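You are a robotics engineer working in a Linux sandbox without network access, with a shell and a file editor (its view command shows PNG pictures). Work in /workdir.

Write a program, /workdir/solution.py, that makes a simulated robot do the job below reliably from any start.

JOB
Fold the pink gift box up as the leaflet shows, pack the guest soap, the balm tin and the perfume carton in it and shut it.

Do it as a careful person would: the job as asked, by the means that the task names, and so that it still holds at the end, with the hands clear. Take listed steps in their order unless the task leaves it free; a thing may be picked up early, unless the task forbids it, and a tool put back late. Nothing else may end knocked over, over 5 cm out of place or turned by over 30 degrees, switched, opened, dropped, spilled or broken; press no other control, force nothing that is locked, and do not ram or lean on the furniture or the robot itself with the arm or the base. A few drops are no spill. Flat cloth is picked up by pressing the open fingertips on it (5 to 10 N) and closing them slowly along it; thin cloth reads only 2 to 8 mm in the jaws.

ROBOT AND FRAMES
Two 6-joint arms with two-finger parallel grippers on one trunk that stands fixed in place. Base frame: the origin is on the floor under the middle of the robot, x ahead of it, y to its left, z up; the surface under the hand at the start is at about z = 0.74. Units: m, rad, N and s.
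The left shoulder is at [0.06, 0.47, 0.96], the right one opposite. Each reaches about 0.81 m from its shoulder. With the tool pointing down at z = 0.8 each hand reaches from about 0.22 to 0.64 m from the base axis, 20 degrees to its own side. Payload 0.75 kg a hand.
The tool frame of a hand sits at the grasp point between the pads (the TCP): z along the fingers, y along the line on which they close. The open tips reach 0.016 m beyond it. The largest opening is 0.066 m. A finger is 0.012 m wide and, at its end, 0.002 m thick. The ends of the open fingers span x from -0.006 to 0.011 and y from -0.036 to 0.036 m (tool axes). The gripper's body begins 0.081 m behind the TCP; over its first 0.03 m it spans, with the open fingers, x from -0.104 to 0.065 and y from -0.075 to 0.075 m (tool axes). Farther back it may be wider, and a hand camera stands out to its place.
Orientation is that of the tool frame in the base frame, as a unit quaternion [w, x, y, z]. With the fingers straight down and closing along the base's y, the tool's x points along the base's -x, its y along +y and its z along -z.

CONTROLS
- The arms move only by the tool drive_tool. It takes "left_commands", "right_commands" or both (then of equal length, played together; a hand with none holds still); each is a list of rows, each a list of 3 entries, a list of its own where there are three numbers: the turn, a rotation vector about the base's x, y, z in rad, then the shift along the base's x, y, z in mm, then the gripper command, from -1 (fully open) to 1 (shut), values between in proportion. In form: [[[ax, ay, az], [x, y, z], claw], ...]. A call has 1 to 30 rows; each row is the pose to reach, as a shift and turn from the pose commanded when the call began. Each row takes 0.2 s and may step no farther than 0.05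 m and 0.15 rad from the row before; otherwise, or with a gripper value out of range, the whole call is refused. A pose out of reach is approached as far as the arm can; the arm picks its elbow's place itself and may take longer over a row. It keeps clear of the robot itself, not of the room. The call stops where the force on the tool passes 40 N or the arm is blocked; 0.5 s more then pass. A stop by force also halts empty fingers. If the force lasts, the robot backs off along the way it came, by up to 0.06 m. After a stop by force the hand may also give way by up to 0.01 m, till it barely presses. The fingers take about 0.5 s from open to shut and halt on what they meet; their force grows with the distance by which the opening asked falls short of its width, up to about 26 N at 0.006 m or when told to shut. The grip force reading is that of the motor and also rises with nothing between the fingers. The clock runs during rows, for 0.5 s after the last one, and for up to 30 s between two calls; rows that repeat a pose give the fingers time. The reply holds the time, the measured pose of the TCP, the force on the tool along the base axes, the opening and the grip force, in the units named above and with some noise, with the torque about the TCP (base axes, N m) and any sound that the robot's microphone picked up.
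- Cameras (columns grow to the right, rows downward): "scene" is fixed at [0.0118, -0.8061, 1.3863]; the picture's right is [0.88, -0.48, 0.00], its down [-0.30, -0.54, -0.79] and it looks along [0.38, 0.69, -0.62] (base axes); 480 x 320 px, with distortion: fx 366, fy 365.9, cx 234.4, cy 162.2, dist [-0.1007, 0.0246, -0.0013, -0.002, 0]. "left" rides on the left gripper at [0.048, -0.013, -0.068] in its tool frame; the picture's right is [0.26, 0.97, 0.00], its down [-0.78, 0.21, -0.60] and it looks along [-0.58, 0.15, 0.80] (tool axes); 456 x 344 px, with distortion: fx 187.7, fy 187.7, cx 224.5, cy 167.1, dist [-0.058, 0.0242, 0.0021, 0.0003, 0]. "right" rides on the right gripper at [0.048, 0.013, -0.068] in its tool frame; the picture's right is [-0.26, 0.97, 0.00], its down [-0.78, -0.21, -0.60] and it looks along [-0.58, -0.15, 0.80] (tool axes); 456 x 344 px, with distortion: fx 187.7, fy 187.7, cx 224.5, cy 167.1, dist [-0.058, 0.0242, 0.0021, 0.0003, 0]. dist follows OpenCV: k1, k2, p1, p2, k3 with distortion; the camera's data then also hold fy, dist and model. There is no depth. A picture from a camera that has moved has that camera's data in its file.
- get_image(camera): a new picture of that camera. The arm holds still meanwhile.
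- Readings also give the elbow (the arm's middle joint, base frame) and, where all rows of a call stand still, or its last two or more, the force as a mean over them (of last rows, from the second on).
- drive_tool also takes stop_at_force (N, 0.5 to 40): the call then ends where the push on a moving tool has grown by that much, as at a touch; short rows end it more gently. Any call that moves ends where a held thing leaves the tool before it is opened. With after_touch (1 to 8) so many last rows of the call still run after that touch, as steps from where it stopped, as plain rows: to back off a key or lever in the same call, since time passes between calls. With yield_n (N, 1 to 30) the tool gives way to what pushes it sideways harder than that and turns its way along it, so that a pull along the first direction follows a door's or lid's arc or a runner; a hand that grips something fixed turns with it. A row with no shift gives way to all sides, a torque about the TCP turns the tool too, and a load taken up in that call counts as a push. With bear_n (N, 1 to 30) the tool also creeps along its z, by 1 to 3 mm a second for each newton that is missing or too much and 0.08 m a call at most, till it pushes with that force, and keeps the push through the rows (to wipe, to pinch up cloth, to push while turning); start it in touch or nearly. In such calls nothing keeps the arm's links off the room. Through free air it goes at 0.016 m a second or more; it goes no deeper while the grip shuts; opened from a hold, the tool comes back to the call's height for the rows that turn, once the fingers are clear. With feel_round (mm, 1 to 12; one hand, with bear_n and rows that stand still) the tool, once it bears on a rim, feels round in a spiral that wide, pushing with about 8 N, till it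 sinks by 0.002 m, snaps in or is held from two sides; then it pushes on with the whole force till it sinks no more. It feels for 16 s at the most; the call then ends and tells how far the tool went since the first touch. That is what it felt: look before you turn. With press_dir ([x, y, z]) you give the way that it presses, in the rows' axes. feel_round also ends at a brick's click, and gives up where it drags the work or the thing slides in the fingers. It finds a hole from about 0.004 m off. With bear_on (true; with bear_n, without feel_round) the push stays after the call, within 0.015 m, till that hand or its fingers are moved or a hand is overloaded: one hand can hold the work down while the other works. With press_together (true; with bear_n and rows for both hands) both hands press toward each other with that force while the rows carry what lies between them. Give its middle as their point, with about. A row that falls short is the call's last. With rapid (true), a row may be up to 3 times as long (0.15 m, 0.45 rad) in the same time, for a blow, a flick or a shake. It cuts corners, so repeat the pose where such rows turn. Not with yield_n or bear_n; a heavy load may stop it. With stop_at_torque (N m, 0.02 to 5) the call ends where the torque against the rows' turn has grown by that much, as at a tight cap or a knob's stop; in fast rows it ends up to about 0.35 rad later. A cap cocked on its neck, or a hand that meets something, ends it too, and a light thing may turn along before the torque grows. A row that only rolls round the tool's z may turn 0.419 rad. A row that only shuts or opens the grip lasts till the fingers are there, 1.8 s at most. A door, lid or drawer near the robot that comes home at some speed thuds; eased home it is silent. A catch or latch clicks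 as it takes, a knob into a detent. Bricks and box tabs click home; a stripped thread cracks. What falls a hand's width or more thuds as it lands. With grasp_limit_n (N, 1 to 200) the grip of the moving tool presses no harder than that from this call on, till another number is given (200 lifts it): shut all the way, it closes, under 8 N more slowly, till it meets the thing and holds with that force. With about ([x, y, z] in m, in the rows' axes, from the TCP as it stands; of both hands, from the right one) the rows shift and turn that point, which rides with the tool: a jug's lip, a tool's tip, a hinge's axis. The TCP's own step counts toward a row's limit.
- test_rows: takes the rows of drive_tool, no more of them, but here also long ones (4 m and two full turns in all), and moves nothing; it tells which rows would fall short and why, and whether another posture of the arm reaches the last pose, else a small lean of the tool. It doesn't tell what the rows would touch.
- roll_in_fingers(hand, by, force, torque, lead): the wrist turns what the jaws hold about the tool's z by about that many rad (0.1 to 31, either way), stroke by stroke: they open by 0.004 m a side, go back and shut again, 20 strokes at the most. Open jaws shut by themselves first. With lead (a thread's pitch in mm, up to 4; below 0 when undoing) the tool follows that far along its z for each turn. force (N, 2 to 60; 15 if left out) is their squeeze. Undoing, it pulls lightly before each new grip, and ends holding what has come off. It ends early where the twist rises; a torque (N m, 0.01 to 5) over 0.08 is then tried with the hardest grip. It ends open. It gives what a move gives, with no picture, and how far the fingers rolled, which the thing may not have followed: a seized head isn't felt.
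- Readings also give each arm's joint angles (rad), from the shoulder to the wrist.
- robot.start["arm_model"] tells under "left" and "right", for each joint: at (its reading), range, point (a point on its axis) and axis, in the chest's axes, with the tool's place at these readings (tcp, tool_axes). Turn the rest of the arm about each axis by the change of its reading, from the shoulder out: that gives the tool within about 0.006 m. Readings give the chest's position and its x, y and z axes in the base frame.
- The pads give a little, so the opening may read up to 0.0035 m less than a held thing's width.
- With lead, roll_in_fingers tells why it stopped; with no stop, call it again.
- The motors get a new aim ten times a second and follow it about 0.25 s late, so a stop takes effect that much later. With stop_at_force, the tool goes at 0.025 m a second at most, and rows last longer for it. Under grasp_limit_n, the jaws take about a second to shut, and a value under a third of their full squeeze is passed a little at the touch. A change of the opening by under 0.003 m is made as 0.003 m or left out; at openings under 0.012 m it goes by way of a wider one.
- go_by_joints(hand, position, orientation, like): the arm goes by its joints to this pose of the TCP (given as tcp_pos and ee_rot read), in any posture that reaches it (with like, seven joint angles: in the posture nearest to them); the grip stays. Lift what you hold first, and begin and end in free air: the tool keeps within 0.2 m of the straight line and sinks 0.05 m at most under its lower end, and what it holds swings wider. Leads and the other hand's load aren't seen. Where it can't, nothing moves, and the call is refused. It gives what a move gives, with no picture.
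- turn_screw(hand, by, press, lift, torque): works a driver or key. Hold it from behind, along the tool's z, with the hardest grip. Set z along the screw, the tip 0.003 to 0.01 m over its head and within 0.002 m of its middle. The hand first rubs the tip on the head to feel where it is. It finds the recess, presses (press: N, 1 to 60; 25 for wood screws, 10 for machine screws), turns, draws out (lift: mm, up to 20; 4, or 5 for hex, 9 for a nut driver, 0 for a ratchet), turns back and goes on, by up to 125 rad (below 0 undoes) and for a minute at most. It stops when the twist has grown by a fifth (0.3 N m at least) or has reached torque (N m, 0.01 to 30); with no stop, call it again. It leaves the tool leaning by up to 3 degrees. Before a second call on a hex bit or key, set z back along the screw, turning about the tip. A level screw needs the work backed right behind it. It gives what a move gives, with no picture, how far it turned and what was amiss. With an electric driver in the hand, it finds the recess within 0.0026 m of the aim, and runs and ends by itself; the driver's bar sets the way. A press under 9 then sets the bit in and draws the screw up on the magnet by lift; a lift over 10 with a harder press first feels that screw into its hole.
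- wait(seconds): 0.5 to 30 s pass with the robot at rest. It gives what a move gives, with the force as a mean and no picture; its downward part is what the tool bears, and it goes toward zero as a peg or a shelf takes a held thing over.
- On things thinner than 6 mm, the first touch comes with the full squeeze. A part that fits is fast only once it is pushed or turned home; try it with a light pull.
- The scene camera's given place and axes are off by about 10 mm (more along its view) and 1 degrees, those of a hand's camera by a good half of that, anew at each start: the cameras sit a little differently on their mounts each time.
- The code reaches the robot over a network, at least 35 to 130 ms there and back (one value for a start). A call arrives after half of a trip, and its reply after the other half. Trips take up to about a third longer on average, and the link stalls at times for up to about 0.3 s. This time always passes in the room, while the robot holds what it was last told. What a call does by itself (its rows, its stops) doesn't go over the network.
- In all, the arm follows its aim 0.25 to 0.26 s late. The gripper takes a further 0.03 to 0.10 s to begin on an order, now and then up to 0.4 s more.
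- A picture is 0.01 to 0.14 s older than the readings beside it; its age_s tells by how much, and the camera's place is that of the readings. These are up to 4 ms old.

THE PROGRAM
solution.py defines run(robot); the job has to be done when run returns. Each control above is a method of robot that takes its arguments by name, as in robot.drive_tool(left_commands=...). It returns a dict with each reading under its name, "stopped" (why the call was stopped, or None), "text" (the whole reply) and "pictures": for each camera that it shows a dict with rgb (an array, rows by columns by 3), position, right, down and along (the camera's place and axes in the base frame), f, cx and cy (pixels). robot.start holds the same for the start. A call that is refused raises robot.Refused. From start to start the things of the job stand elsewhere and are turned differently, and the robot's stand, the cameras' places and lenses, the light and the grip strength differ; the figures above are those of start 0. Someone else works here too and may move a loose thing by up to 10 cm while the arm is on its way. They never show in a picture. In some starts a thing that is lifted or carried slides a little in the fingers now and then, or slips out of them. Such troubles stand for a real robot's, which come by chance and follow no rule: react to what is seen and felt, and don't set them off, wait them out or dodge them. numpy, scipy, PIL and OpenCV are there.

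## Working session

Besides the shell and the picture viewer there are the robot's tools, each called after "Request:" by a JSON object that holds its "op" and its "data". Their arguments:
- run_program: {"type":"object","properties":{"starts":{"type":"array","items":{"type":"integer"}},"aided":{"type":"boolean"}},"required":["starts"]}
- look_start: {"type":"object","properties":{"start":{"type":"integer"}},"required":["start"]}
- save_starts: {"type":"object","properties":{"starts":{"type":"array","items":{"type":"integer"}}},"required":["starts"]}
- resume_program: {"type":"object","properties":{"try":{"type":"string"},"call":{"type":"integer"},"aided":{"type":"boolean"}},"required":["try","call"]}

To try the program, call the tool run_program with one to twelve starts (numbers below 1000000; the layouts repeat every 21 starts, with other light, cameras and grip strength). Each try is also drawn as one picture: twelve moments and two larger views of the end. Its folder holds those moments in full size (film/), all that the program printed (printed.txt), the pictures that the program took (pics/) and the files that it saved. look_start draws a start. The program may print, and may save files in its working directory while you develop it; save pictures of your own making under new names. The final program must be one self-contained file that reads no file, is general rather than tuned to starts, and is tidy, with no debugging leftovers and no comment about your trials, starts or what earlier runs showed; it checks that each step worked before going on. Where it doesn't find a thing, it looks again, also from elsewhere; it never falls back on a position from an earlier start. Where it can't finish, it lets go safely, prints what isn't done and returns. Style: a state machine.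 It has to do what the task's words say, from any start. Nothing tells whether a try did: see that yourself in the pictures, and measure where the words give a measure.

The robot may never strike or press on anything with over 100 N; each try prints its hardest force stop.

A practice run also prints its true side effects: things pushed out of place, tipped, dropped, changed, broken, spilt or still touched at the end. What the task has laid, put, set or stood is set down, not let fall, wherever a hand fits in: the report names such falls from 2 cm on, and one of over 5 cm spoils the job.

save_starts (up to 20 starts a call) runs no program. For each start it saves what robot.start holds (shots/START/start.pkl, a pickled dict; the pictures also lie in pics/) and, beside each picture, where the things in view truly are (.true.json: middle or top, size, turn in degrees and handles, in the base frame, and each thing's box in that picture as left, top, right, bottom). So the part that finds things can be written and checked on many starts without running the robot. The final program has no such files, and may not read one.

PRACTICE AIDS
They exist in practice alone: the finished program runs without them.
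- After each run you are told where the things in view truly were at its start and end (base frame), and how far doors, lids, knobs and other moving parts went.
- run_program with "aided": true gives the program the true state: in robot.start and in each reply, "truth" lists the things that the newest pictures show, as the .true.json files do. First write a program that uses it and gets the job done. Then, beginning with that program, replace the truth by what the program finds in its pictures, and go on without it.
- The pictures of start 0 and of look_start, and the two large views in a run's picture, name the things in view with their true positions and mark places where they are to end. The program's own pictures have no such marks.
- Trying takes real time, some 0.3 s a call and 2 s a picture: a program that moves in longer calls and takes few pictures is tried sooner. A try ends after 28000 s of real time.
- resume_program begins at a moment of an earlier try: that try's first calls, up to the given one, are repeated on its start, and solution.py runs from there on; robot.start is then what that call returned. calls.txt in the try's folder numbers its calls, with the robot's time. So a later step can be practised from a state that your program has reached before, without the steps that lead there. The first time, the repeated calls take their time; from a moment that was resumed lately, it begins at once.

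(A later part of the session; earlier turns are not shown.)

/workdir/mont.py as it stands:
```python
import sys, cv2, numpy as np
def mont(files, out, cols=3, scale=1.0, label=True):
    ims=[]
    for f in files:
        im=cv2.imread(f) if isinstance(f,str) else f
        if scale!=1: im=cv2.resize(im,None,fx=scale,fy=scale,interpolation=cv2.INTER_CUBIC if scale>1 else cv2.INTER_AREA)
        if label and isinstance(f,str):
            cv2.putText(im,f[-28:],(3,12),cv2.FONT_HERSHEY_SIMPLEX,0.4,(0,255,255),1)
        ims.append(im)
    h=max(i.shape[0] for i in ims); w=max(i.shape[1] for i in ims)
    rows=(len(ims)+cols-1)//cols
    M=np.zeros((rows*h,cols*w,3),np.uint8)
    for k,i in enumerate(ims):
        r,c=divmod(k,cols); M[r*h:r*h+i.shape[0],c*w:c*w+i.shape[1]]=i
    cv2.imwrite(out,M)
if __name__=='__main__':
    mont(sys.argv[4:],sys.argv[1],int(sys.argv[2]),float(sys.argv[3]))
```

View /workdir/view/a.png

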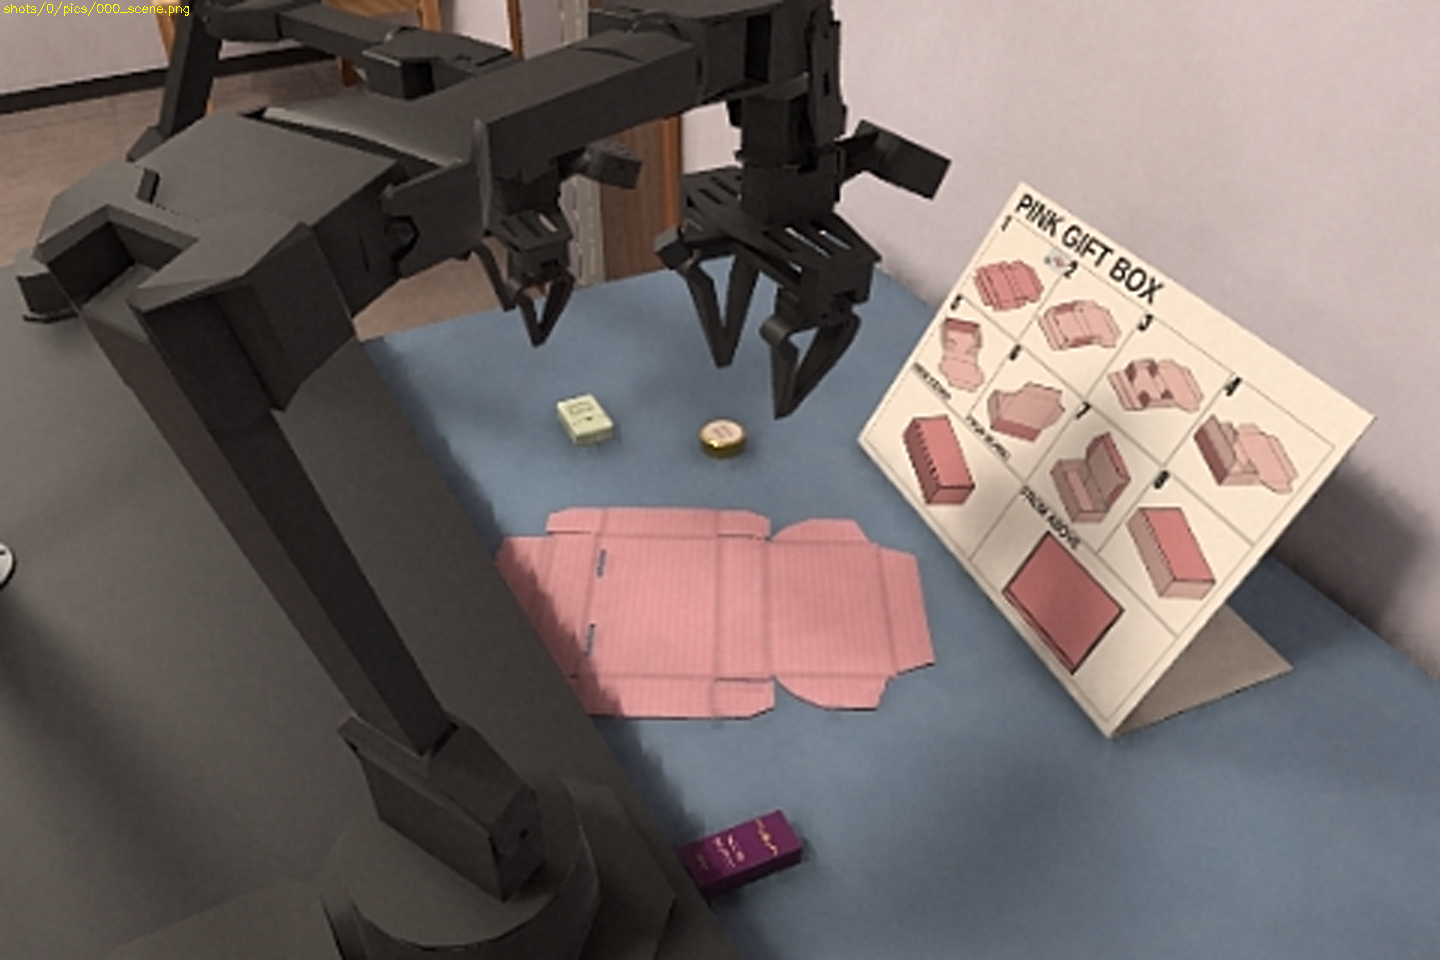

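View /workdir/view/b.png

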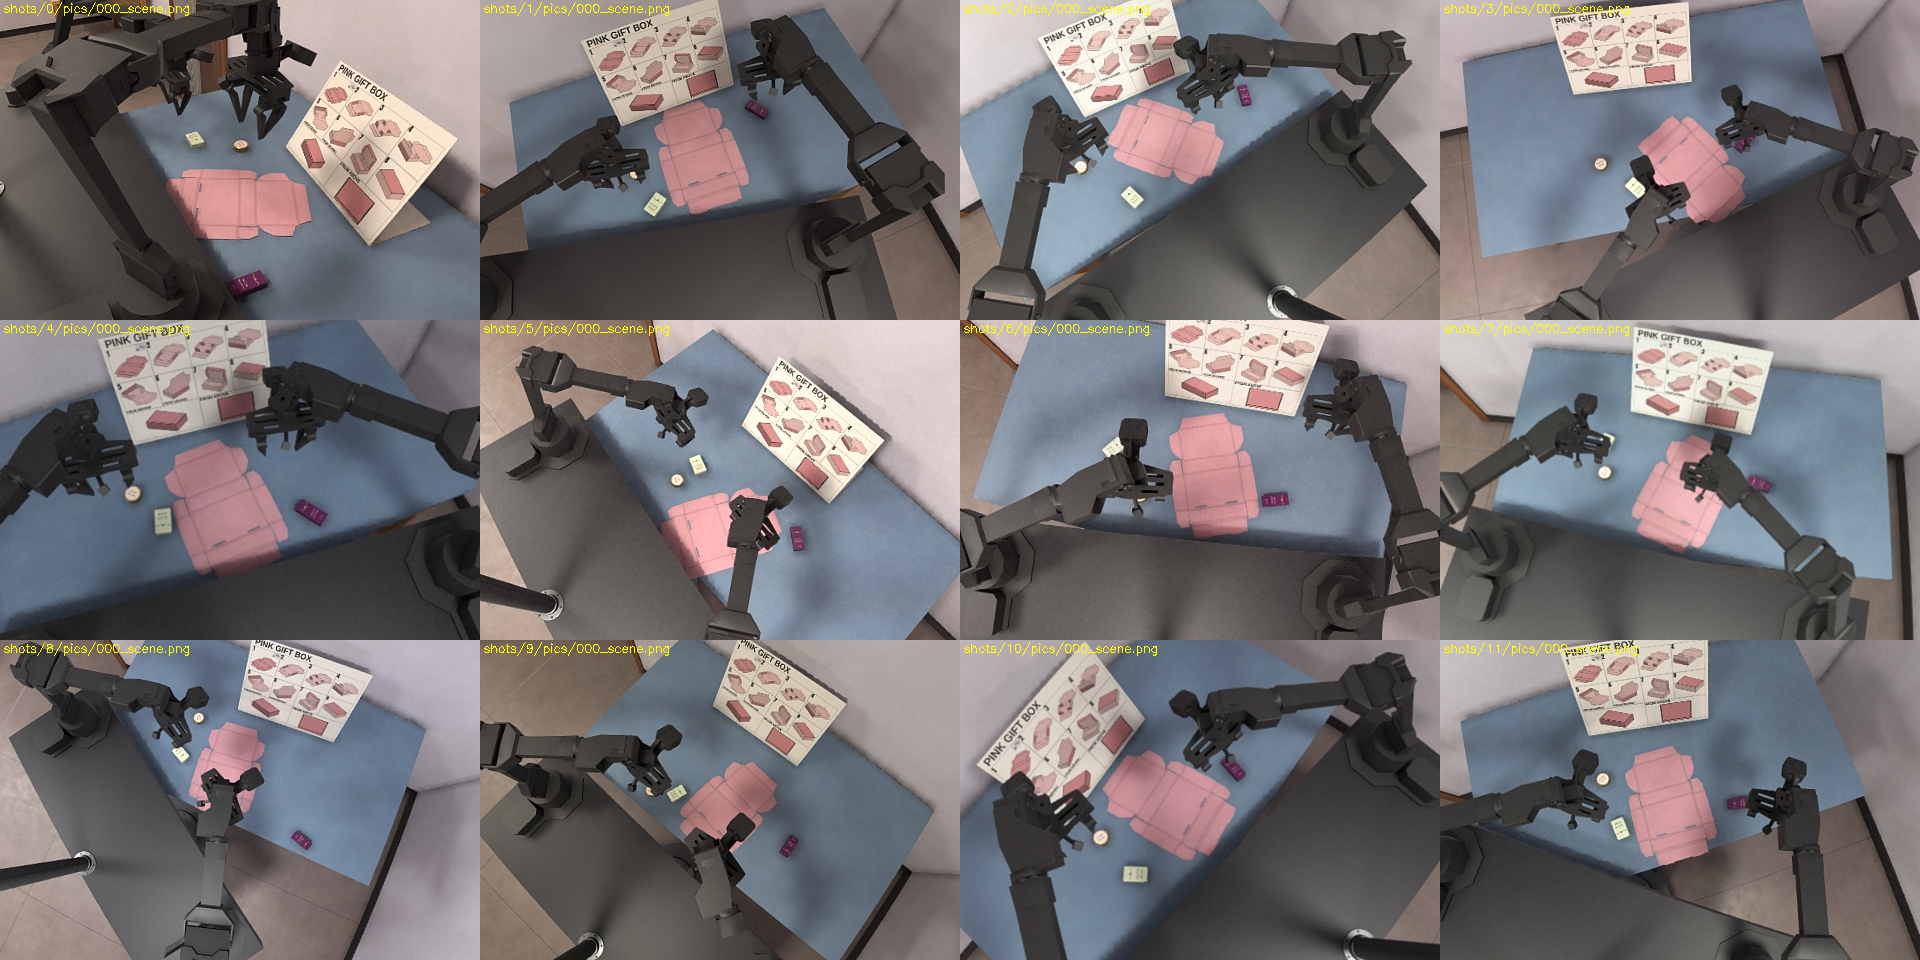

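View /workdir/view/c.png

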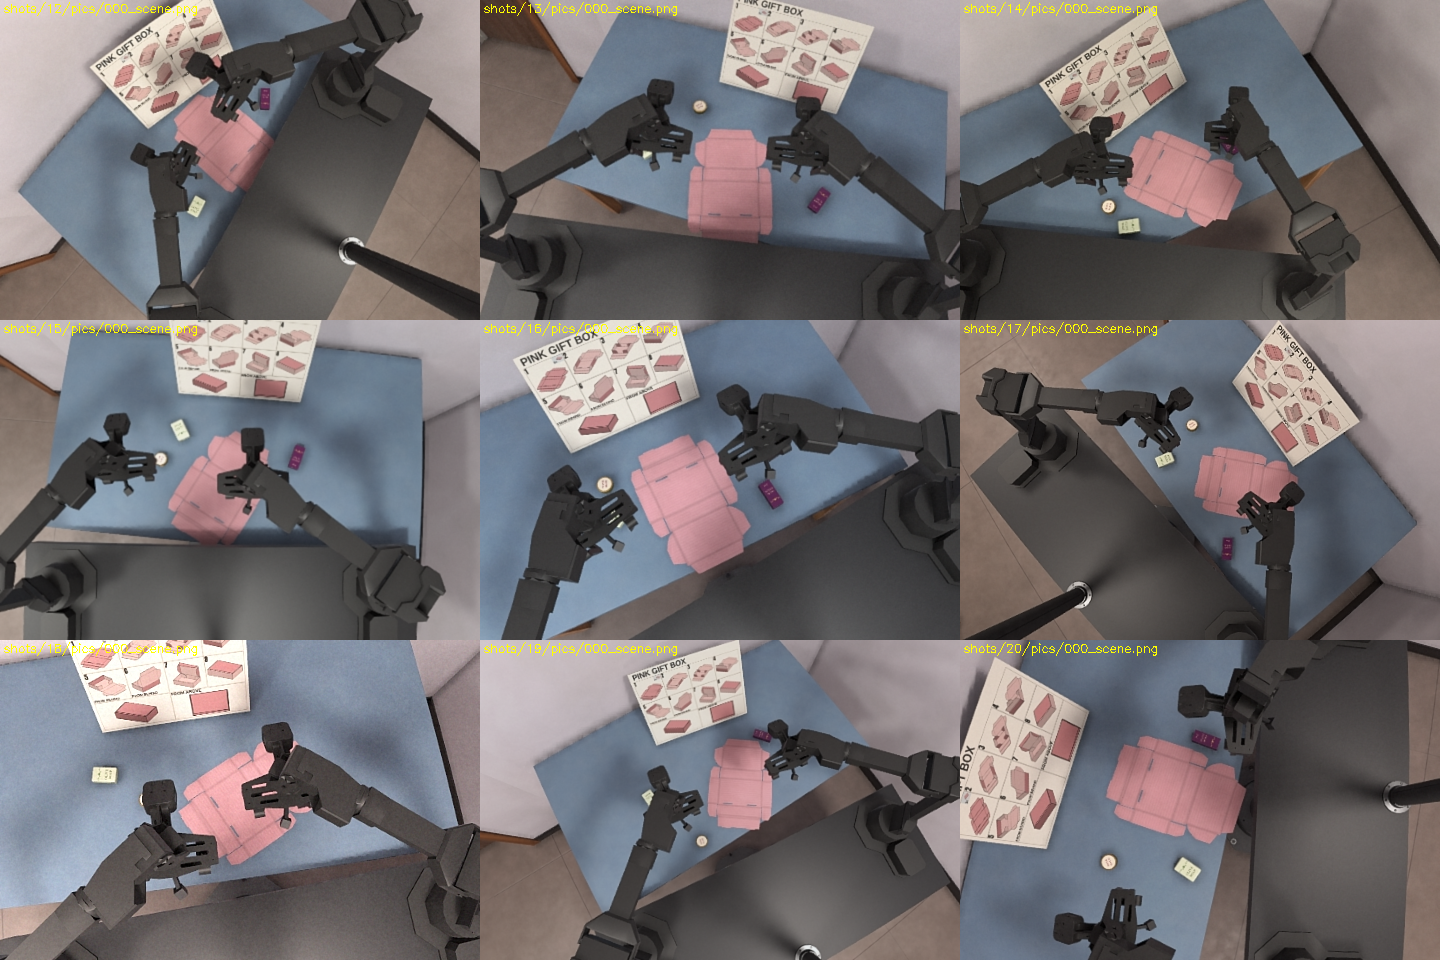

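```bash
cd /workdir; python3 - <<'E'
import json, numpy as np, pickle
acc={}
for s in range(21):
    T={}
    for c in ['scene','left','right']:
        for t in json.load(open(f'shots/{s}/pics/000_{c}.true.json'))['things']: T[t['name']]=t
    b=T['pink gift box']; a=np.radians(b['yaw']); R=np.array([[np.cos(a),-np.sin(a),0],[np.sin(a),np.cos(a),0],[0,0,1]]); c=np.array(b['centre'])
    for n,t in T.items():
        if 'pivot' in t:
            acc.setdefault(n,[]).append(np.r_[R.T@(np.array(t['centre'])-c)*1000,R.T@(np.array(t['pivot'])-c)*1000,R.T@np.array(t['axis']), R.T@(np.array(t.get('handles',[c])[0])-c)*1000, t['shut_open']])
        if n=='pink gift box inside': acc.setdefault(n,[]).append(np.r_[R.T@(np.array(t['top'])-c)*1000,t['size']])
    st=pickle.load(open(f'shots/{s}/start.pkl','rb'))
    print(s,[n for n in T if 'gift box' not in n or 'leaflet' in n], st['left_tcp_pos'],st['right_tcp_pos'],st['chest position'],st['pictures']['scene']['position'],st['pictures']['scene']['f'],st['pictures']['left']['f'], st['pictures']['scene']['rgb'].shape, st['pictures']['left']['rgb'].shape, st['arm_model']['left']['point'][1], T.get('gift box leaflet'))
np.set_printoptions(precision=1,suppress=True,linewidth=200)
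for n,v in acc.items(): print(n.ljust(32),len(v),np.mean(v,0))
E
```

```text
0 ['guest soap', 'balm tin', 'perfume carton'] [0.2867, -0.0046, 0.9441] [0.3142, -0.3391, 1.054] [0.0003, -0.0001, 0.96] [ 0.0118 -0.8061  1.3863] 366.0 187.7 (320, 480, 3) (344, 456, 3) [0.06, 0.47, 0.0] None
1 ['guest soap', 'balm tin', 'perfume carton'] [0.287, 0.0077, 0.9442] [0.4191, -0.3637, 1.043] [0.0, -0.0002, 0.96] [ 0.0284 -0.1728  1.6498] 304.2 187.7 (320, 480, 3) (344, 456, 3) [0.06, 0.47, 0.0] None
2 ['guest soap', 'balm tin', 'perfume carton'] [0.3658, 0.201, 1.0462] [0.3291, -0.1255, 1.0436] [0.0, 0.0001, 0.96] [0.0651 0.1148 1.6856] 294.3 187.7 (320, 480, 3) (344, 456, 3) [0.06, 0.47, 0.0] None
3 ['guest soap', 'balm tin', 'perfume carton'] [0.2737, 0.0925, 1.0652] [0.3665, -0.1981, 0.9694] [-0.0, 0.0001, 0.9598] [0.1737 0.0905 2.0886] 401.3 187.7 (320, 480, 3) (344, 456, 3) [0.06, 0.47, 0.0] None
4 ['guest soap', 'balm tin', 'perfume carton'] [0.3662, 0.1995, 1.017] [0.3861, -0.1558, 0.9707] [-0.0001, -0.0, 0.96] [0.0066 0.0221 1.6461] 369.9 187.7 (320, 480, 3) (344, 456, 3) [0.06, 0.47, 0.0] None
5 ['guest soap', 'balm tin', 'perfume carton'] [0.3741, 0.1839, 0.9782] [0.3721, -0.1867, 0.9817] [0.0, -0.0001, 0.96] [ 0.1358 -0.3608  2.0063] 401.3 187.7 (320, 480, 3) (344, 456, 3) [0.06, 0.47, 0.0] None
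6 ['guest soap', 'balm tin', 'perfume carton', 'gift box leaflet'] [0.2816, 0.062, 1.0485] [0.4769, -0.3457, 0.9885] [0.0001, 0.0, 0.9599] [ 0.2012 -0.063   1.7229] 324.6 187.7 (320, 480, 3) (344, 456, 3) [0.06, 0.47, 0.0] {'name': 'gift box leaflet', 'centre': [0.705, -0.141, 0.873], 'size': [0.42, 0.193, 0.265], 'yaw': -94.0, 'tilt': 0, 'foot_top_z': [0.74, 1.005], 'box': [249, 99, 469, 354]}
7 ['guest soap', 'balm tin', 'perfume carton'] [0.3416, 0.2407, 1.0401] [0.3431, -0.0783, 0.9798] [0.0001, 0.0001, 0.9599] [ 0.0366 -0.0703  1.9993] 401.3 187.7 (320, 480, 3) (344, 456, 3) [0.06, 0.47, 0.0] None
8 ['guest soap', 'balm tin', 'perfume carton'] [0.3299, 0.1258, 1.046] [0.3357, -0.1076, 1.0296] [-0.0001, -0.0001, 0.96] [ 0.3195 -0.2008  1.8012] 265.0 187.7 (320, 480, 3) (344, 456, 3) [0.06, 0.47, 0.0] None
9 ['guest soap', 'balm tin', 'perfume carton'] [0.3138, 0.1624, 1.0649] [0.2684, -0.1046, 1.0635] [-0.0001, -0.0002, 0.9602] [ 0.2757 -0.1014  1.751 ] 278.2 187.7 (320, 480, 3) (344, 456, 3) [0.06, 0.47, 0.0] None
10 ['guest soap', 'balm tin', 'perfume carton'] [0.399, 0.2903, 1.0563] [0.3477, -0.056, 1.0029] [0.0001, -0.0001, 0.96] [0.1251 0.2183 1.6848] 340.5 187.7 (320, 480, 3) (344, 456, 3) [0.06, 0.47, 0.0] None
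11 ['guest soap', 'balm tin', 'perfume carton'] [0.3409, 0.0895, 0.9668] [0.4573, -0.36, 0.9761] [0.0001, 0.0002, 0.9599] [ 0.2817 -0.1837  1.7002] 300.0 187.7 (320, 480, 3) (344, 456, 3) [0.06, 0.47, 0.0] None
12 ['guest soap', 'balm tin', 'perfume carton'] [0.3491, 0.0388, 0.965] [0.306, -0.1766, 1.0628] [-0.0, 0.0, 0.9602] [0.1946 0.0171 1.7324] 273.4 187.7 (320, 480, 3) (344, 456, 3) [0.06, 0.47, 0.0] None
13 ['guest soap', 'balm tin', 'perfume carton'] [0.3118, 0.1668, 1.0495] [0.3242, -0.1368, 1.0237] [0.0, 0.0, 0.96] [0.0734 0.0235 1.7053] 321.5 187.7 (320, 480, 3) (344, 456, 3) [0.06, 0.47, 0.0] None
14 ['guest soap', 'balm tin', 'perfume carton'] [0.2833, 0.0509, 1.0552] [0.3939, -0.2475, 1.0436] [0.0, 0.0001, 0.9599] [ 0.0058 -0.1886  1.9888] 401.3 187.7 (320, 480, 3) (344, 456, 3) [0.06, 0.47, 0.0] None
15 ['guest soap', 'balm tin', 'perfume carton'] [0.3698, 0.1931, 0.997] [0.3418, -0.0857, 1.0105] [-0.0001, -0.0, 0.9599] [ 0.287  -0.053   1.7158] 292.3 187.7 (320, 480, 3) (344, 456, 3) [0.06, 0.47, 0.0] None
16 ['guest soap', 'balm tin', 'perfume carton'] [0.3597, 0.2107, 1.0126] [0.3377, -0.0994, 1.0386] [-0.0, 0.0, 0.9601] [0.1573 0.1132 1.6989] 354.6 187.7 (320, 480, 3) (344, 456, 3) [0.06, 0.47, 0.0] None
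17 ['guest soap', 'balm tin', 'perfume carton'] [0.3267, 0.1343, 1.038] [0.3584, -0.214, 1.0081] [-0.0002, -0.0, 0.96] [ 0.2313 -0.1226  1.779 ] 277.4 187.7 (320, 480, 3) (344, 456, 3) [0.06, 0.47, 0.0] None
18 ['guest soap', 'balm tin', 'perfume carton'] [0.2665, 0.1132, 1.0751] [0.3435, -0.0774, 1.0269] [-0.0, 0.0, 0.96] [0.2321 0.0338 1.7463] 379.7 187.7 (320, 480, 3) (344, 456, 3) [0.06, 0.47, 0.0] None
19 ['guest soap', 'balm tin', 'perfume carton'] [0.373, 0.1872, 1.0112] [0.377, -0.1768, 0.9721] [-0.0001, 0.0, 0.96] [0.2125 0.1444 1.7264] 255.4 187.7 (320, 480, 3) (344, 456, 3) [0.06, 0.47, 0.0] None
20 ['guest soap', 'balm tin', 'perfume carton'] [0.459, 0.3141, 1.0054] [0.2727, -0.0945, 1.0654] [0.0, 0.0, 0.9601] [0.3452 0.1221 1.7283] 348.4 187.7 (320, 480, 3) (344, 456, 3) [0.06, 0.47, 0.0] None
pink gift box inside             21 [-0.1  1.6  2.   0.1  0.1]
pink gift box left front ear     16 [-107.1  -79.1    0.  -107.7  -53.6    0.    -1.    -0.     0.   -98.4  -98.7    0.    90.     0. ]
pink gift box left side          19 [-107.3   -0.3    0.   -86.5   -0.2    0.    -0.     1.     0.     0.     0.     0.    90.     0. ]
pink gift box inner wall         12 [   0.2 -124.7    0.     0.3 -104.5    0.    -1.    -0.     0.     0.2 -136.7    0.    90.     0. ]
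pink gift box wall top           16 [   0.1 -101.3    0.     0.1  -97.8    0.    -1.    -0.     0.     0.     0.     0.    90.     0. ]
pink gift box front wall         18 [  0.  -77.5   0.    0.1 -56.7   0.   -1.   -0.    0.    0.    0.    0.   90.    0. ]
pink gift box left back ear      18 [-107.1   76.3    0.  -107.9   53.     0.     1.     0.     0.   -98.7   93.2    0.    90.     0. ]
pink gift box right back ear     21 [106.7  76.6   0.  107.7  53.4   0.    1.    0.    0.  102.6  93.7   0.   90.    0. ]
pink gift box back wall          21 [-0.1 77.2  0.  -0.1 56.5  0.   1.   0.   0.   0.   0.   0.  90.   0. ]
pink gift box right lid wing     16 [ 96.3 151.9   0.   81.7 149.5   0.    0.   -1.    0.  106.5 161.1   0.   90.    0. ]
pink gift box right side         20 [107.1  -0.    0.   86.4  -0.1   0.    0.   -1.    0.    0.    0.    0.   90.    0. ]
pink gift box left lid wing      13 [ -96.9  151.3    0.   -82.   149.     0.    -0.     1.     0.  -107.2  160.7    0.    90.     0. ]
pink gift box right front ear    18 [107.  -78.8   0.  107.8 -53.    0.   -1.   -0.    0.  102.8 -98.3   0.   90.    0. ]
pink gift box lid                15 [ -0.4 149.2   0.   -0.3  97.5   0.    1.    0.    0.    0.    0.    0.   90.    0. ]
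pink gift box lid flap           7 [ -0.6 216.6   0.   -0.7 200.7   0.    1.    0.    0.   -0.7 225.6   0.   90.    0. ]
```

```bash
cd /workdir; pip list 2>/dev/null; which gcc g++ cc; cat > solution.py <<'E'
import numpy as np
from scipy.spatial.transform import Rotation as Rot
def R_of(q): return Rot.from_quat([q[1],q[2],q[3],q[0]]).as_matrix()
def run(robot):
    st=robot.start
    cmd={h:(np.array(st[h+'_tcp_pos']),R_of(st[h+'_ee_rot'])) for h in('left','right')}
    def go(h,p,R,g=-1):
        p0,R0=cmd[h]; p=np.array(p,float)
        rv=Rot.from_matrix(R@R0.T).as_rotvec()
        n=int(max(np.linalg.norm(p-p0)/0.04,np.linalg.norm(rv)/0.12))+1
        rows=[[list(rv*k/n),list((p-p0)*1000*k/n),g] for k in range(1,n+1)]
        r=robot.drive_tool(**{h+'_commands':rows}); cmd[h]=(p,R)
        print(r['text']); print(r.keys(), r['pictures'].keys())
        return r
    D=np.diag([-1.,1,-1])
    Ry=lambda a: Rot.from_euler('y',a,degrees=True).as_matrix()
    Rz=lambda a: Rot.from_euler('z',a,degrees=True).as_matrix()
    go('left',[0.3,0.3,1.05],D,1)
    for y in (-0.28,-0.14,-0.03):
        go('right',[0.58,y,0.96],Ry(-15)@Rz(10)@D,-1)
        r=robot.get_image(camera='right'); print(r['text'])
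        go('right',[0.56,y,0.86],Ry(-15)@Rz(10)@D,-1)
        robot.get_image(camera='right')
E
```

```text
which: no gcc in (/usr/local/sbin:/usr/local/bin:/usr/sbin:/usr/bin:/sbin:/bin)
which: no g++ in (/usr/local/sbin:/usr/local/bin:/usr/sbin:/usr/bin:/sbin:/bin)
which: no cc in (/usr/local/sbin:/usr/local/bin:/usr/sbin:/usr/bin:/sbin:/bin)
```

Request:
{"op": "run_program", "data": {"starts": [6], "aided": true}}

```text
start 6: the program ran to its end; ended at 10 s after 13 calls; force stops 0; side effects: none; picture: runs/003_start6/film.png
truly, at the start (base frame, m): pink gift box middle [0.341, -0.109, 0.741], turned -76.0 degrees; guest soap middle [0.434, 0.21, 0.749], turned -133.0 degrees; pink gift box inside top [0.342, -0.109, 0.743], turned -76.0 degrees; balm tin middle [0.296, 0.112, 0.749], turned -87.0 degrees; perfume carton middle [0.32, -0.297, 0.75], turned -170.0 degrees; pink gift box right back ear middle [0.441, -0.195, 0.741], turned to 0.0 degrees (shut 90.0, open 0.0); pink gift box right side middle [0.366, -0.213, 0.741], turned to 0.0 degrees (shut 90.0, open 0.0); pink gift box right lid wing middle [0.511, -0.167, 0.741], turned to 0.0 degrees (shut 90.0, open 0.0); pink gift box left side middle [0.315, -0.005, 0.741], turned to 0.0 degrees (shut 90.0, open 0.0); pink gift box left front ear middle [0.239, -0.024, 0.741], turned to -0.0 degrees (shut 90.0, open 0.0); pink gift box left back ear middle [0.39, 0.013, 0.741], turned to 0.0 degrees (shut 90.0, open 0.0); pink gift box right front ear middle [0.29, -0.232, 0.741], turned to -0.0 degrees (shut 90.0, open 0.0); gift box leaflet middle [0.705, -0.141, 0.873], turned -94.0 degrees; pink gift box left lid wing middle [0.465, 0.021, 0.741], turned to 0.0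 degrees (shut 90.0, open 0.0); pink gift box front wall middle [0.266, -0.128, 0.741], turned to -0.0 degrees (shut 90.0, open 0.0); pink gift box back wall middle [0.416, -0.091, 0.741], turned to -0.0 degrees (shut 90.0, open 0.0)
truly, at the end (base frame, m): pink gift box middle [0.341, -0.109, 0.741], turned -76.0 degrees; guest soap middle [0.434, 0.21, 0.749], turned -133.0 degrees; pink gift box inside top [0.342, -0.109, 0.743], turned -76.0 degrees; balm tin middle [0.296, 0.112, 0.749], turned -87.0 degrees; perfume carton middle [0.32, -0.297, 0.75], turned -170.0 degrees; pink gift box lid flap middle [0.551, -0.057, 0.741], turned to 0.0 degrees (shut 90.0, open 0.0); pink gift box right lid wing middle [0.511, -0.167, 0.741], turned to 0.0 degrees (shut 90.0, open 0.0); pink gift box lid middle [0.486, -0.073, 0.741], turned to -0.0 degrees (shut 90.0, open 0.0); pink gift box back wall middle [0.416, -0.091, 0.741], turned to -0.0 degrees (shut 90.0, open 0.0); pink gift box right back ear middle [0.441, -0.195, 0.741], turned to 0.0 degrees (shut 90.0, open 0.0); gift box leaflet middle [0.705, -0.141, 0.873], turned -94.0 degrees; pink gift box left lid wing middle [0.465, 0.021, 0.741], turned to 0.0 degrees (shut 90.0, open 0.0); pink gift box left back ear middle [0.39, 0.013, 0.741], turned to 0.0 degrees (shut 90.0, open 0.0); pink gift box right side middle [0.366, -0.213, 0.741], turned to 0.0 degrees (shut 90.0, open 0.0); pink gift box left side middle [0.315, -0.005, 0.741], turned to 0.0 degrees (shut 90.0, open 0.0); pink gift box front wall middle [0.266, -0.128, 0.741], turned to -0.0 degrees (shut 90.0, open 0.0)
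truly, parts that move: pink gift box right back ear turns from 90 (shut) to 0 (open) degrees: 0 at the start, 0 to 0 on the way, 0 at the end; pink gift box right side turns from 90 (shut) to 0 (open) degrees: 0 at the start, 0 to 0 on the way, 0 at the end; pink gift box right lid wing turns from 90 (shut) to 0 (open) degrees: 0 at the start, 0 to 0 on the way, 0 at the end; pink gift box left side turns from 90 (shut) to 0 (open) degrees: 0 at the start, 0 to 0 on the way, 0 at the end; pink gift box left front ear turns from 90 (shut) to 0 (open) degrees: -0 at the start, -0 to -0 on the way, -0 at the end; pink gift box left back ear turns from 90 (shut) to 0 (open) degrees: 0 at the start, 0 to 0 on the way, 0 at the end; pink gift box right front ear turns from 90 (shut) to 0 (open) degrees: -0 at the start, -0 to -0 on the way, -0 at the end; pink gift box left lid wing turns from 90 (shut) to 0 (open) degrees: 0 at the start, 0 to 0 on the way, 0 at the end
0]
left_torque: [0.12, 0.1, 0.01]
left_width: 0.0
left_finger_force: 25.5
left_joint angles: [0.609, -0.213, 0.0, 1.826, 0.007, 1.531, 0.609]
left_elbow: [0.0559, 0.4731, 1.2659]
right_tcp_pos: [0.5658, -0.093, 0.8995]
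right_ee_rot: [0.129, -0.09, 0.987, -0.011]
right_wrist_force: [-7.5, -5.8, 0.7]
right_torque: [0.12, -0.12, 0.03]
right_width: 0.066
right_finger_force: 0.1
right_joint angles: [0.693, 1.105, 0.0, 0.293, -0.164, 1.541, 0.497]
right_elbow: [0.2869, -0.2819, 1.0411]
right hand out of reach, approached as far as the arm can: row 2 (row 2: the arm is stretched; short by 0.012 m and 0.0 rad)
right joints allow a turn about the tool's z of: [2.443, -3.491]
chest position: [0.0001, 0.0, 0.9599]
chest axes: [[1.0, 0.0, 0.0], [0.0, 1.0, 0.0], [0.0, 0.0, 1.0]]
dict_keys(['stopped', 'text', 'clock', 'left_tcp_pos', 'left_ee_rot', 'left_wrist_force', 'left_torque', 'left_width', 'left_finger_force', 'left_joint angles', 'left_elbow', 'right_tcp_pos', 'right_ee_rot', 'right_wrist_force', 'right_torque', 'right_width', 'right_finger_force', 'right_joint angles', 'right_elbow', 'right hand out of reach, approached as far as the arm can', "right joints allow a turn about the tool's z of", 'chest position', 'chest axes', 'truth', 'pictures']) dict_keys([])
taken
clock: 10.2
left_tcp_pos: [0.3003, 0.3004, 1.0534]
left_ee_rot: [-0.003, 0.0, 1.0, -0.003]
left_wrist_force: [4.9, -3.5, 2.6]
left_torque: [0.14, 0.06, -0.01]
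left_width: 0.0
left_finger_force: 26.0
left_joint angles: [0.609, -0.213, 0.0, 1.826, 0.007, 1.531, 0.609]
left_elbow: [0.0559, 0.4731, 1.2659]
right_tcp_pos: [0.5454, -0.0985, 0.7869]
right_ee_rot: [0.122, -0.089, 0.988, -0.017]
right_wrist_force: [13.3, 11.6, -3.9]
right_torque: [-0.04, 0.17, -0.01]
right_width: 0.066
right_finger_force: 0.2
right_joint angles: [0.709, 1.025, 0.0, 0.833, -0.188, 1.112, 0.597]
right_elbow: [0.2781, -0.283, 1.0649]
right joints allow a turn about the tool's z of: [2.443, -3.665]
chest position: [0.0001, 0.0, 0.9599]
chest axes: [[1.0, 0.0, 0.0], [0.0, 1.0, 0.0], [0.0, 0.0, 1.0]]
dict_keys(['stopped', 'text', 'clock', 'left_tcp_pos', 'left_ee_rot', 'left_wrist_force', 'left_torque', 'left_width', 'left_finger_force', 'left_joint angles', 'left_elbow', 'right_tcp_pos', 'right_ee_rot', 'right_wrist_force', 'right_torque', 'right_width', 'right_finger_force', 'right_joint angles', 'right_elbow', "right joints allow a turn about the tool's z of", 'chest position', 'chest axes', 'truth', 'pictures']) dict_keys([])
```

```bash
cd /workdir; ls -R runs/003_start6 | head -60; cat runs/003_start6/calls.txt | cut -c1-200; head -60 runs/003_start6/printed.txt | cut -c1-200; python3 mont.py view/a.png 3 1.4 $(ls runs/003_start6/pics/*right.png | tail -6)
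```

```text
runs/003_start6:
calls.txt
film
film.png
pics
printed.txt
solution.py

runs/003_start6/film:
00_0s.png
01_0s.png
02_0s.png
03_6s.png
04_6s.png
05_6s.png
06_6s.png
07_6s.png
08_6s.png
09_10s.png
10_10s.png
11_10s.png

runs/003_start6/pics:
000_left.json
000_left.png
000_right.json
000_right.png
000_scene.json
000_scene.png
003_right.json
003_right.png
005_right.json
005_right.png
008_right.json
008_right.png
010_right.json
010_right.png
012_right.json
012_right.png
014_right.json
014_right.png
1 1.8 s drive_tool
2 3.2 s drive_tool
3 3.3 s get_image
4 4.5 s drive_tool
5 4.5 s get_image
6 6.3 s drive_tool
7 6.4 s get_image
8 7.6 s drive_tool
9 7.7 s get_image
10 8.8 s drive_tool
11 8.9 s get_image
12 10.2 s drive_tool
13 10.2 s get_image
clock: 1.8
left_tcp_pos: [0.3009, 0.3004, 1.0541]
left_ee_rot: [-0.001, -0.001, 1.0, -0.003]
left_wrist_force: [5.9, -3.4, 2.2]
left_torque: [0.04, -0.02, 0.01]
left_width: 0.0
left_finger_force: 25.4
left_joint angles: [0.609, -0.213, 0.0, 1.824, 0.007, 1.531, 0.611]
left_elbow: [0.0559, 0.4731, 1.2659]
right_tcp_pos: [0.4765, -0.3458, 0.9885]
right_ee_rot: [-0.009, -0.002, 1.0, -0.004]
right_wrist_force: [-4.2, -2.2, -2.3]
right_torque: [0.14, -0.16, 0.02]
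right_width: 0.066
right_finger_force: 0.1
right_joint angles: [0.29, 0.284, 0.0, 1.429, -0.002, 1.447, 0.288]
right_elbow: [0.195, -0.43, 1.2309]
left joints allow a turn about the tool's z of: [3.665, -2.443]
chest position: [0.0001, 0.0, 0.9599]
chest axes: [[1.0, 0.0, 0.0], [0.0, 1.0, 0.0], [0.0, 0.0, 1.0]]
dict_keys(['stopped', 'text', 'clock', 'left_tcp_pos', 'left_ee_rot', 'left_wrist_force', 'left_torque', 'left_width', 'left_finger_force', 'left_joint angles', 'left_elbow', 'right_tcp_pos', 'right_e
clock: 3.2
left_tcp_pos: [0.3003, 0.3004, 1.0534]
left_ee_rot: [-0.003, 0.0, 1.0, -0.003]
left_wrist_force: [5.4, -3.7, 3.4]
left_torque: [0.15, 0.06, 0.02]
left_width: 0.0
left_finger_force: 26.2
left_joint angles: [0.609, -0.213, 0.0, 1.826, 0.007, 1.531, 0.609]
left_elbow: [0.0559, 0.4731, 1.2659]
right_tcp_pos: [0.575, -0.281, 0.9576]
right_ee_rot: [0.124, -0.086, 0.989, -0.009]
right_wrist_force: [-11.5, -4.5, -1.6]
right_torque: [0.02, 0.21, -0.03]
right_width: 0.066
right_finger_force: 0.0
right_joint angles: [0.384, 0.538, 0.0, 1.154, -0.094, 1.22, 0.232]
right_elbow: [0.2499, -0.3929, 1.1869]
right joints allow a turn about the tool's z of: [2.793, -3.142]
chest position: [0.0001, 0.0, 0.9599]
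chest axes: [[1.0, 0.0, 0.0], [0.0, 1.0, 0.0], [0.0, 0.0, 1.0]]
dict_keys(['stopped', 'text', 'clock', 'left_tcp_pos', 'left_ee_rot', 'left_wrist_force', 'left_torque', 'left_width', 'left_finger_force', 'left_joint angles', 'left_elbow', 'right_tcp_pos', 'right_e
taken
clock: 4.5
left_tcp_pos: [0.3003, 0.3004, 1.0534]
left_ee_rot: [-0.003, 0.0, 1.0, -0.003]
left_wrist_force: [4.6, -4.4, 2.1]
left_torque: [0.09, 0.07, 0.0]
left_width: 0.0
left_finger_force: 25.8
left_joint angles: [0.609, -0.213, 0.0, 1.826, 0.007, 1.531, 0.609]
left_elbow: [0.0559, 0.4731, 1.2659]
right_tcp_pos: [0.5611, -0.2807, 0.8655]
right_ee_rot: [0.133, -0.088, 0.987, -0.008]
right_wrist_force: [1.6, 1.3, 3.7]
right_torque: [0.06, 0.13, -0.05]
right_width: 0.066
right_finger_force: 0.0
right_joint angles: [0.396, 0.571, 0.0, 1.421, -0.12, 0.904, 0.281]
right_elbow: [0.2558, -0.3879, 1.1801]
```

View /workdir/runs/003_start6/film.png

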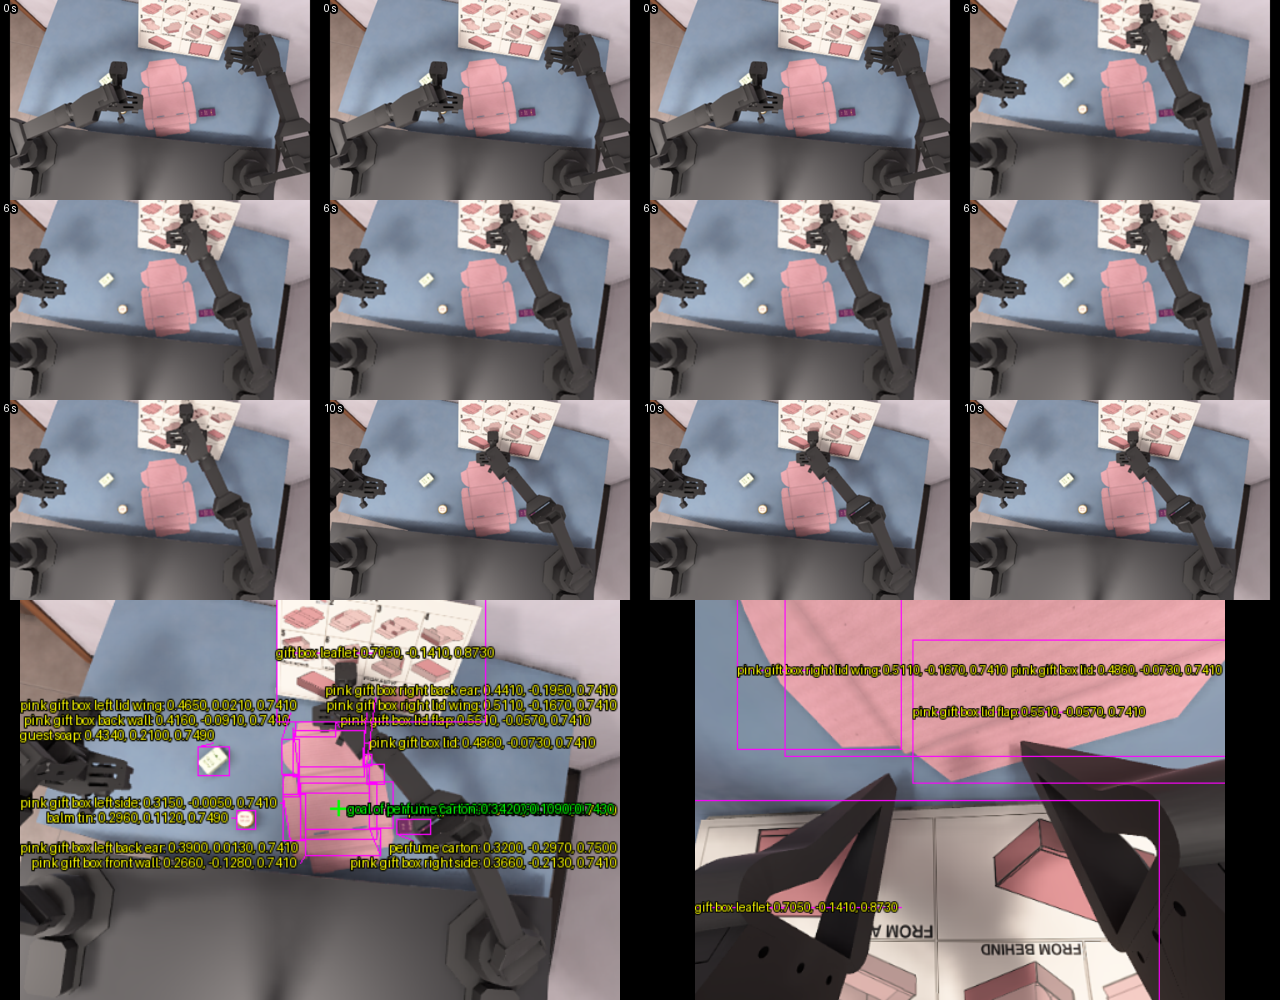

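View /workdir/view/a.png

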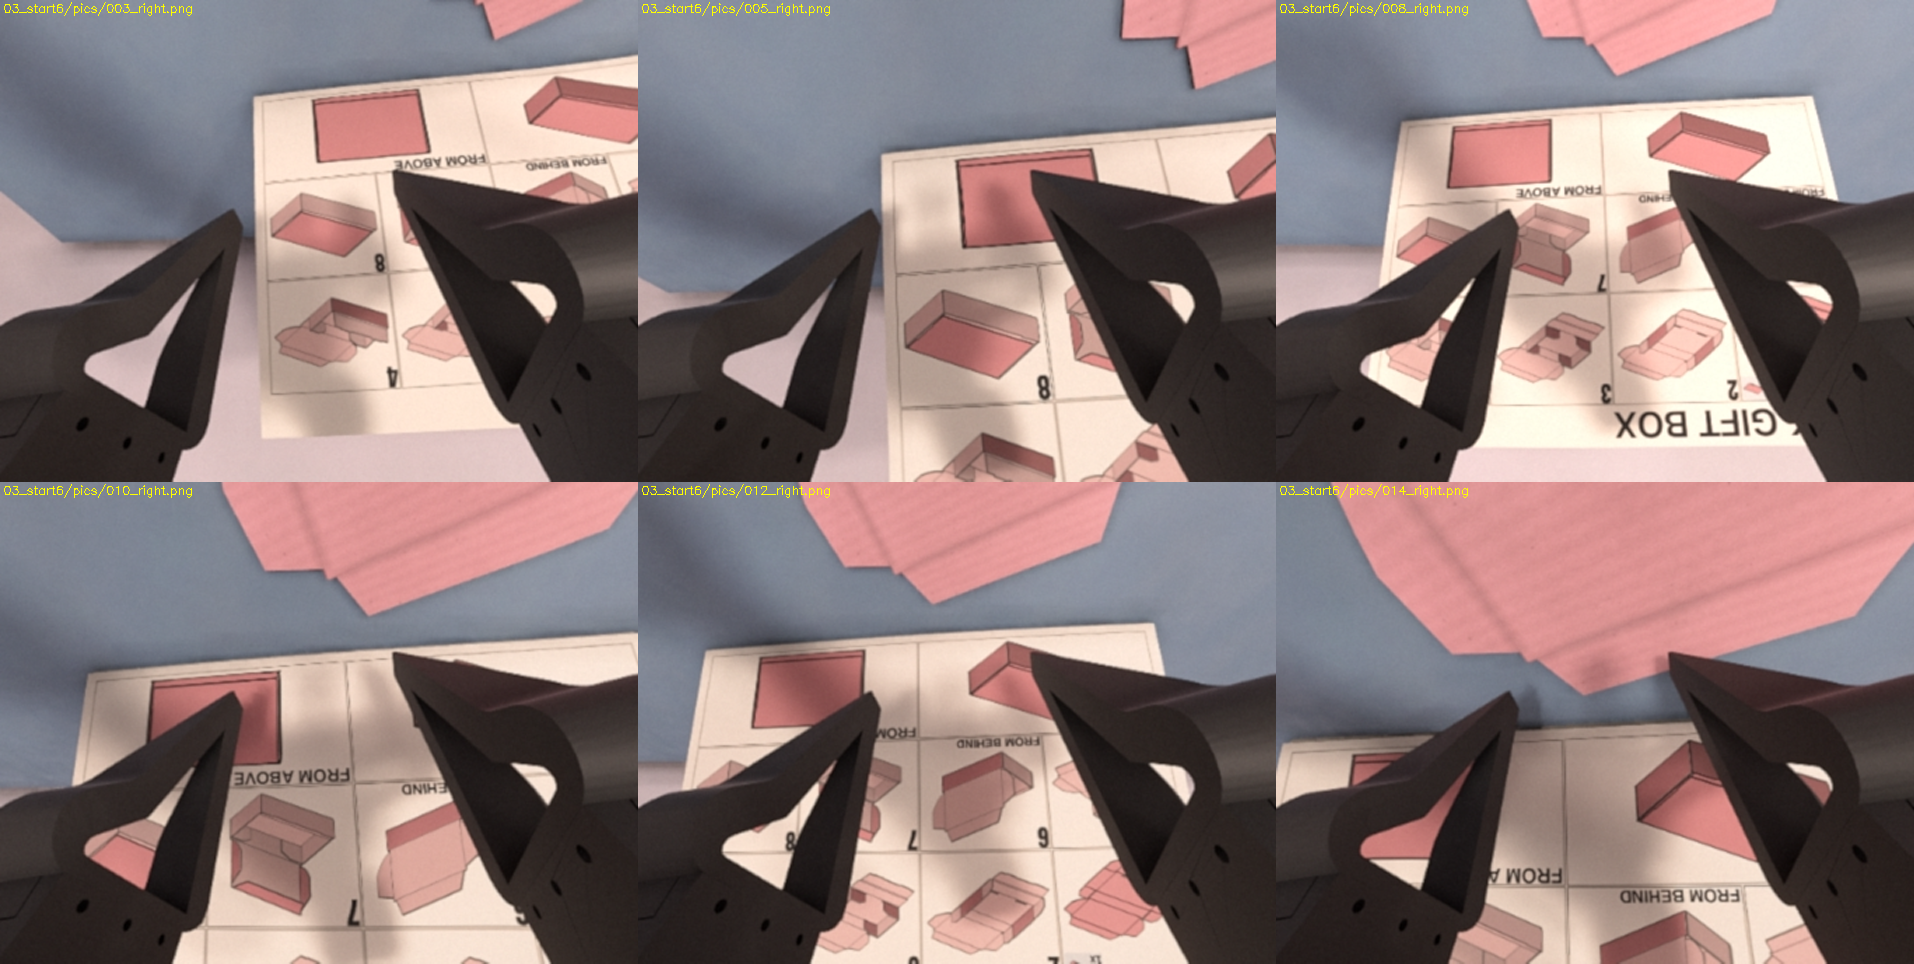

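```bash
cd /workdir; python3 - <<'E'
s=open('solution.py').read()
s=s[:s.index("    go('left'")]
s=s.replace("print(r['text']); print(r.keys(), r['pictures'].keys())","print(r['stopped'],r[h+'_tcp_pos'])")
s+='''
    go('left',[0.3,0.3,1.05],D,1)
    for y in (-0.27,-0.14,-0.02):
        go('right',[0.66,y,0.97],Ry(-45)@Rz(10)@D,-1)
        r=robot.get_image(camera='right')
'''
open('solution.py','w').write(s)
E
```

```text
(no output)
```

Request:
{"op": "run_program", "data": {"starts": [6]}}

```text
start 6: the program ran to its end; ended at 7 s after 7 calls; force stops 0; side effects: none; picture: runs/004_start6/film.png
truly, at the start (base frame, m): pink gift box middle [0.341, -0.109, 0.741], turned -76.0 degrees; guest soap middle [0.434, 0.21, 0.749], turned -133.0 degrees; pink gift box inside top [0.342, -0.109, 0.743], turned -76.0 degrees; balm tin middle [0.296, 0.112, 0.749], turned -87.0 degrees; perfume carton middle [0.32, -0.297, 0.75], turned -170.0 degrees; pink gift box right back ear middle [0.441, -0.195, 0.741], turned to 0.0 degrees (shut 90.0, open 0.0); pink gift box right side middle [0.366, -0.213, 0.741], turned to 0.0 degrees (shut 90.0, open 0.0); pink gift box right lid wing middle [0.511, -0.167, 0.741], turned to 0.0 degrees (shut 90.0, open 0.0); pink gift box left side middle [0.315, -0.005, 0.741], turned to 0.0 degrees (shut 90.0, open 0.0); pink gift box left front ear middle [0.239, -0.024, 0.741], turned to -0.0 degrees (shut 90.0, open 0.0); pink gift box left back ear middle [0.39, 0.013, 0.741], turned to 0.0 degrees (shut 90.0, open 0.0); pink gift box right front ear middle [0.29, -0.232, 0.741], turned to -0.0 degrees (shut 90.0, open 0.0); gift box leaflet middle [0.705, -0.141, 0.873], turned -94.0 degrees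; pink gift box left lid wing middle [0.465, 0.021, 0.741], turned to 0.0 degrees (shut 90.0, open 0.0); pink gift box front wall middle [0.266, -0.128, 0.741], turned to -0.0 degrees (shut 90.0, open 0.0); pink gift box back wall middle [0.416, -0.091, 0.741], turned to -0.0 degrees (shut 90.0, open 0.0)
truly, at the end (base frame, m): pink gift box middle [0.341, -0.109, 0.741], turned -76.0 degrees; guest soap middle [0.434, 0.21, 0.749], turned -133.0 degrees; pink gift box inside top [0.342, -0.109, 0.743], turned -76.0 degrees; balm tin middle [0.296, 0.112, 0.749], turned -87.0 degrees; perfume carton middle [0.32, -0.297, 0.75], turned -170.0 degrees; gift box leaflet middle [0.705, -0.141, 0.873], turned -94.0 degrees; pink gift box lid flap middle [0.551, -0.057, 0.741], turned to 0.0 degrees (shut 90.0, open 0.0); pink gift box right lid wing middle [0.511, -0.167, 0.741], turned to 0.0 degrees (shut 90.0, open 0.0); pink gift box lid middle [0.486, -0.073, 0.741], turned to -0.0 degrees (shut 90.0, open 0.0); pink gift box right back ear middle [0.441, -0.195, 0.741], turned to 0.0 degrees (shut 90.0, open 0.0); pink gift box left lid wing middle [0.465, 0.021, 0.741], turned to 0.0 degrees (shut 90.0, open 0.0); pink gift box back wall middle [0.416, -0.091, 0.741], turned to -0.0 degrees (shut 90.0, open 0.0); pink gift box left back ear middle [0.39, 0.013, 0.741], turned to 0.0 degrees (shut 90.0, open 0.0); pink gift box right side middle [0.366, -0.213, 0.741], turned to 0.0 degrees (shut 90.0, open 0.0); pink gift box left side middle [0.315, -0.005, 0.741], turned to 0.0 degrees (shut 90.0, open 0.0); pink gift box right front ear middle [0.29, -0.232, 0.741], turned to -0.0 degrees (shut 90.0, open 0.0)
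truly, parts that move: pink gift box right back ear turns from 90 (shut) to 0 (open) degrees: 0 at the start, 0 to 0 on the way, 0 at the end; pink gift box right side turns from 90 (shut) to 0 (open) degrees: 0 at the start, 0 to 0 on the way, 0 at the end; pink gift box right lid wing turns from 90 (shut) to 0 (open) degrees: 0 at the start, 0 to 0 on the way, 0 at the end; pink gift box left side turns from 90 (shut) to 0 (open) degrees: 0 at the start, 0 to 0 on the way, 0 at the end; pink gift box left front ear turns from 90 (shut) to 0 (open) degrees: -0 at the start, -0 to -0 on the way, -0 at the end; pink gift box left back ear turns from 90 (shut) to 0 (open) degrees: 0 at the start, 0 to 0 on the way, 0 at the end; pink gift box right front ear turns from 90 (shut) to 0 (open) degrees: -0 at the start, -0 to -0 on the way, -0 at the end; pink gift box left lid wing turns from 90 (shut) to 0 (open) degrees: 0 at the start, 0 to 0 on the way, 0 at the end
None [0.3003, 0.3004, 1.0538]
None [0.6569, -0.2728, 0.9658]
None [0.6577, -0.1383, 0.9655]
None [0.6568, -0.0984, 0.9655]
```

```bash
cd /workdir; python3 - <<'E'
import cv2,glob
from mont import mont
fs=sorted(glob.glob('runs/004_start6/pics/*right.png'))[-3:]
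mont([cv2.rotate(cv2.imread(f),cv2.ROTATE_180)[90:,:] for f in fs],'view/a.png',2,2.0)
E
```

```text
(no output)
```

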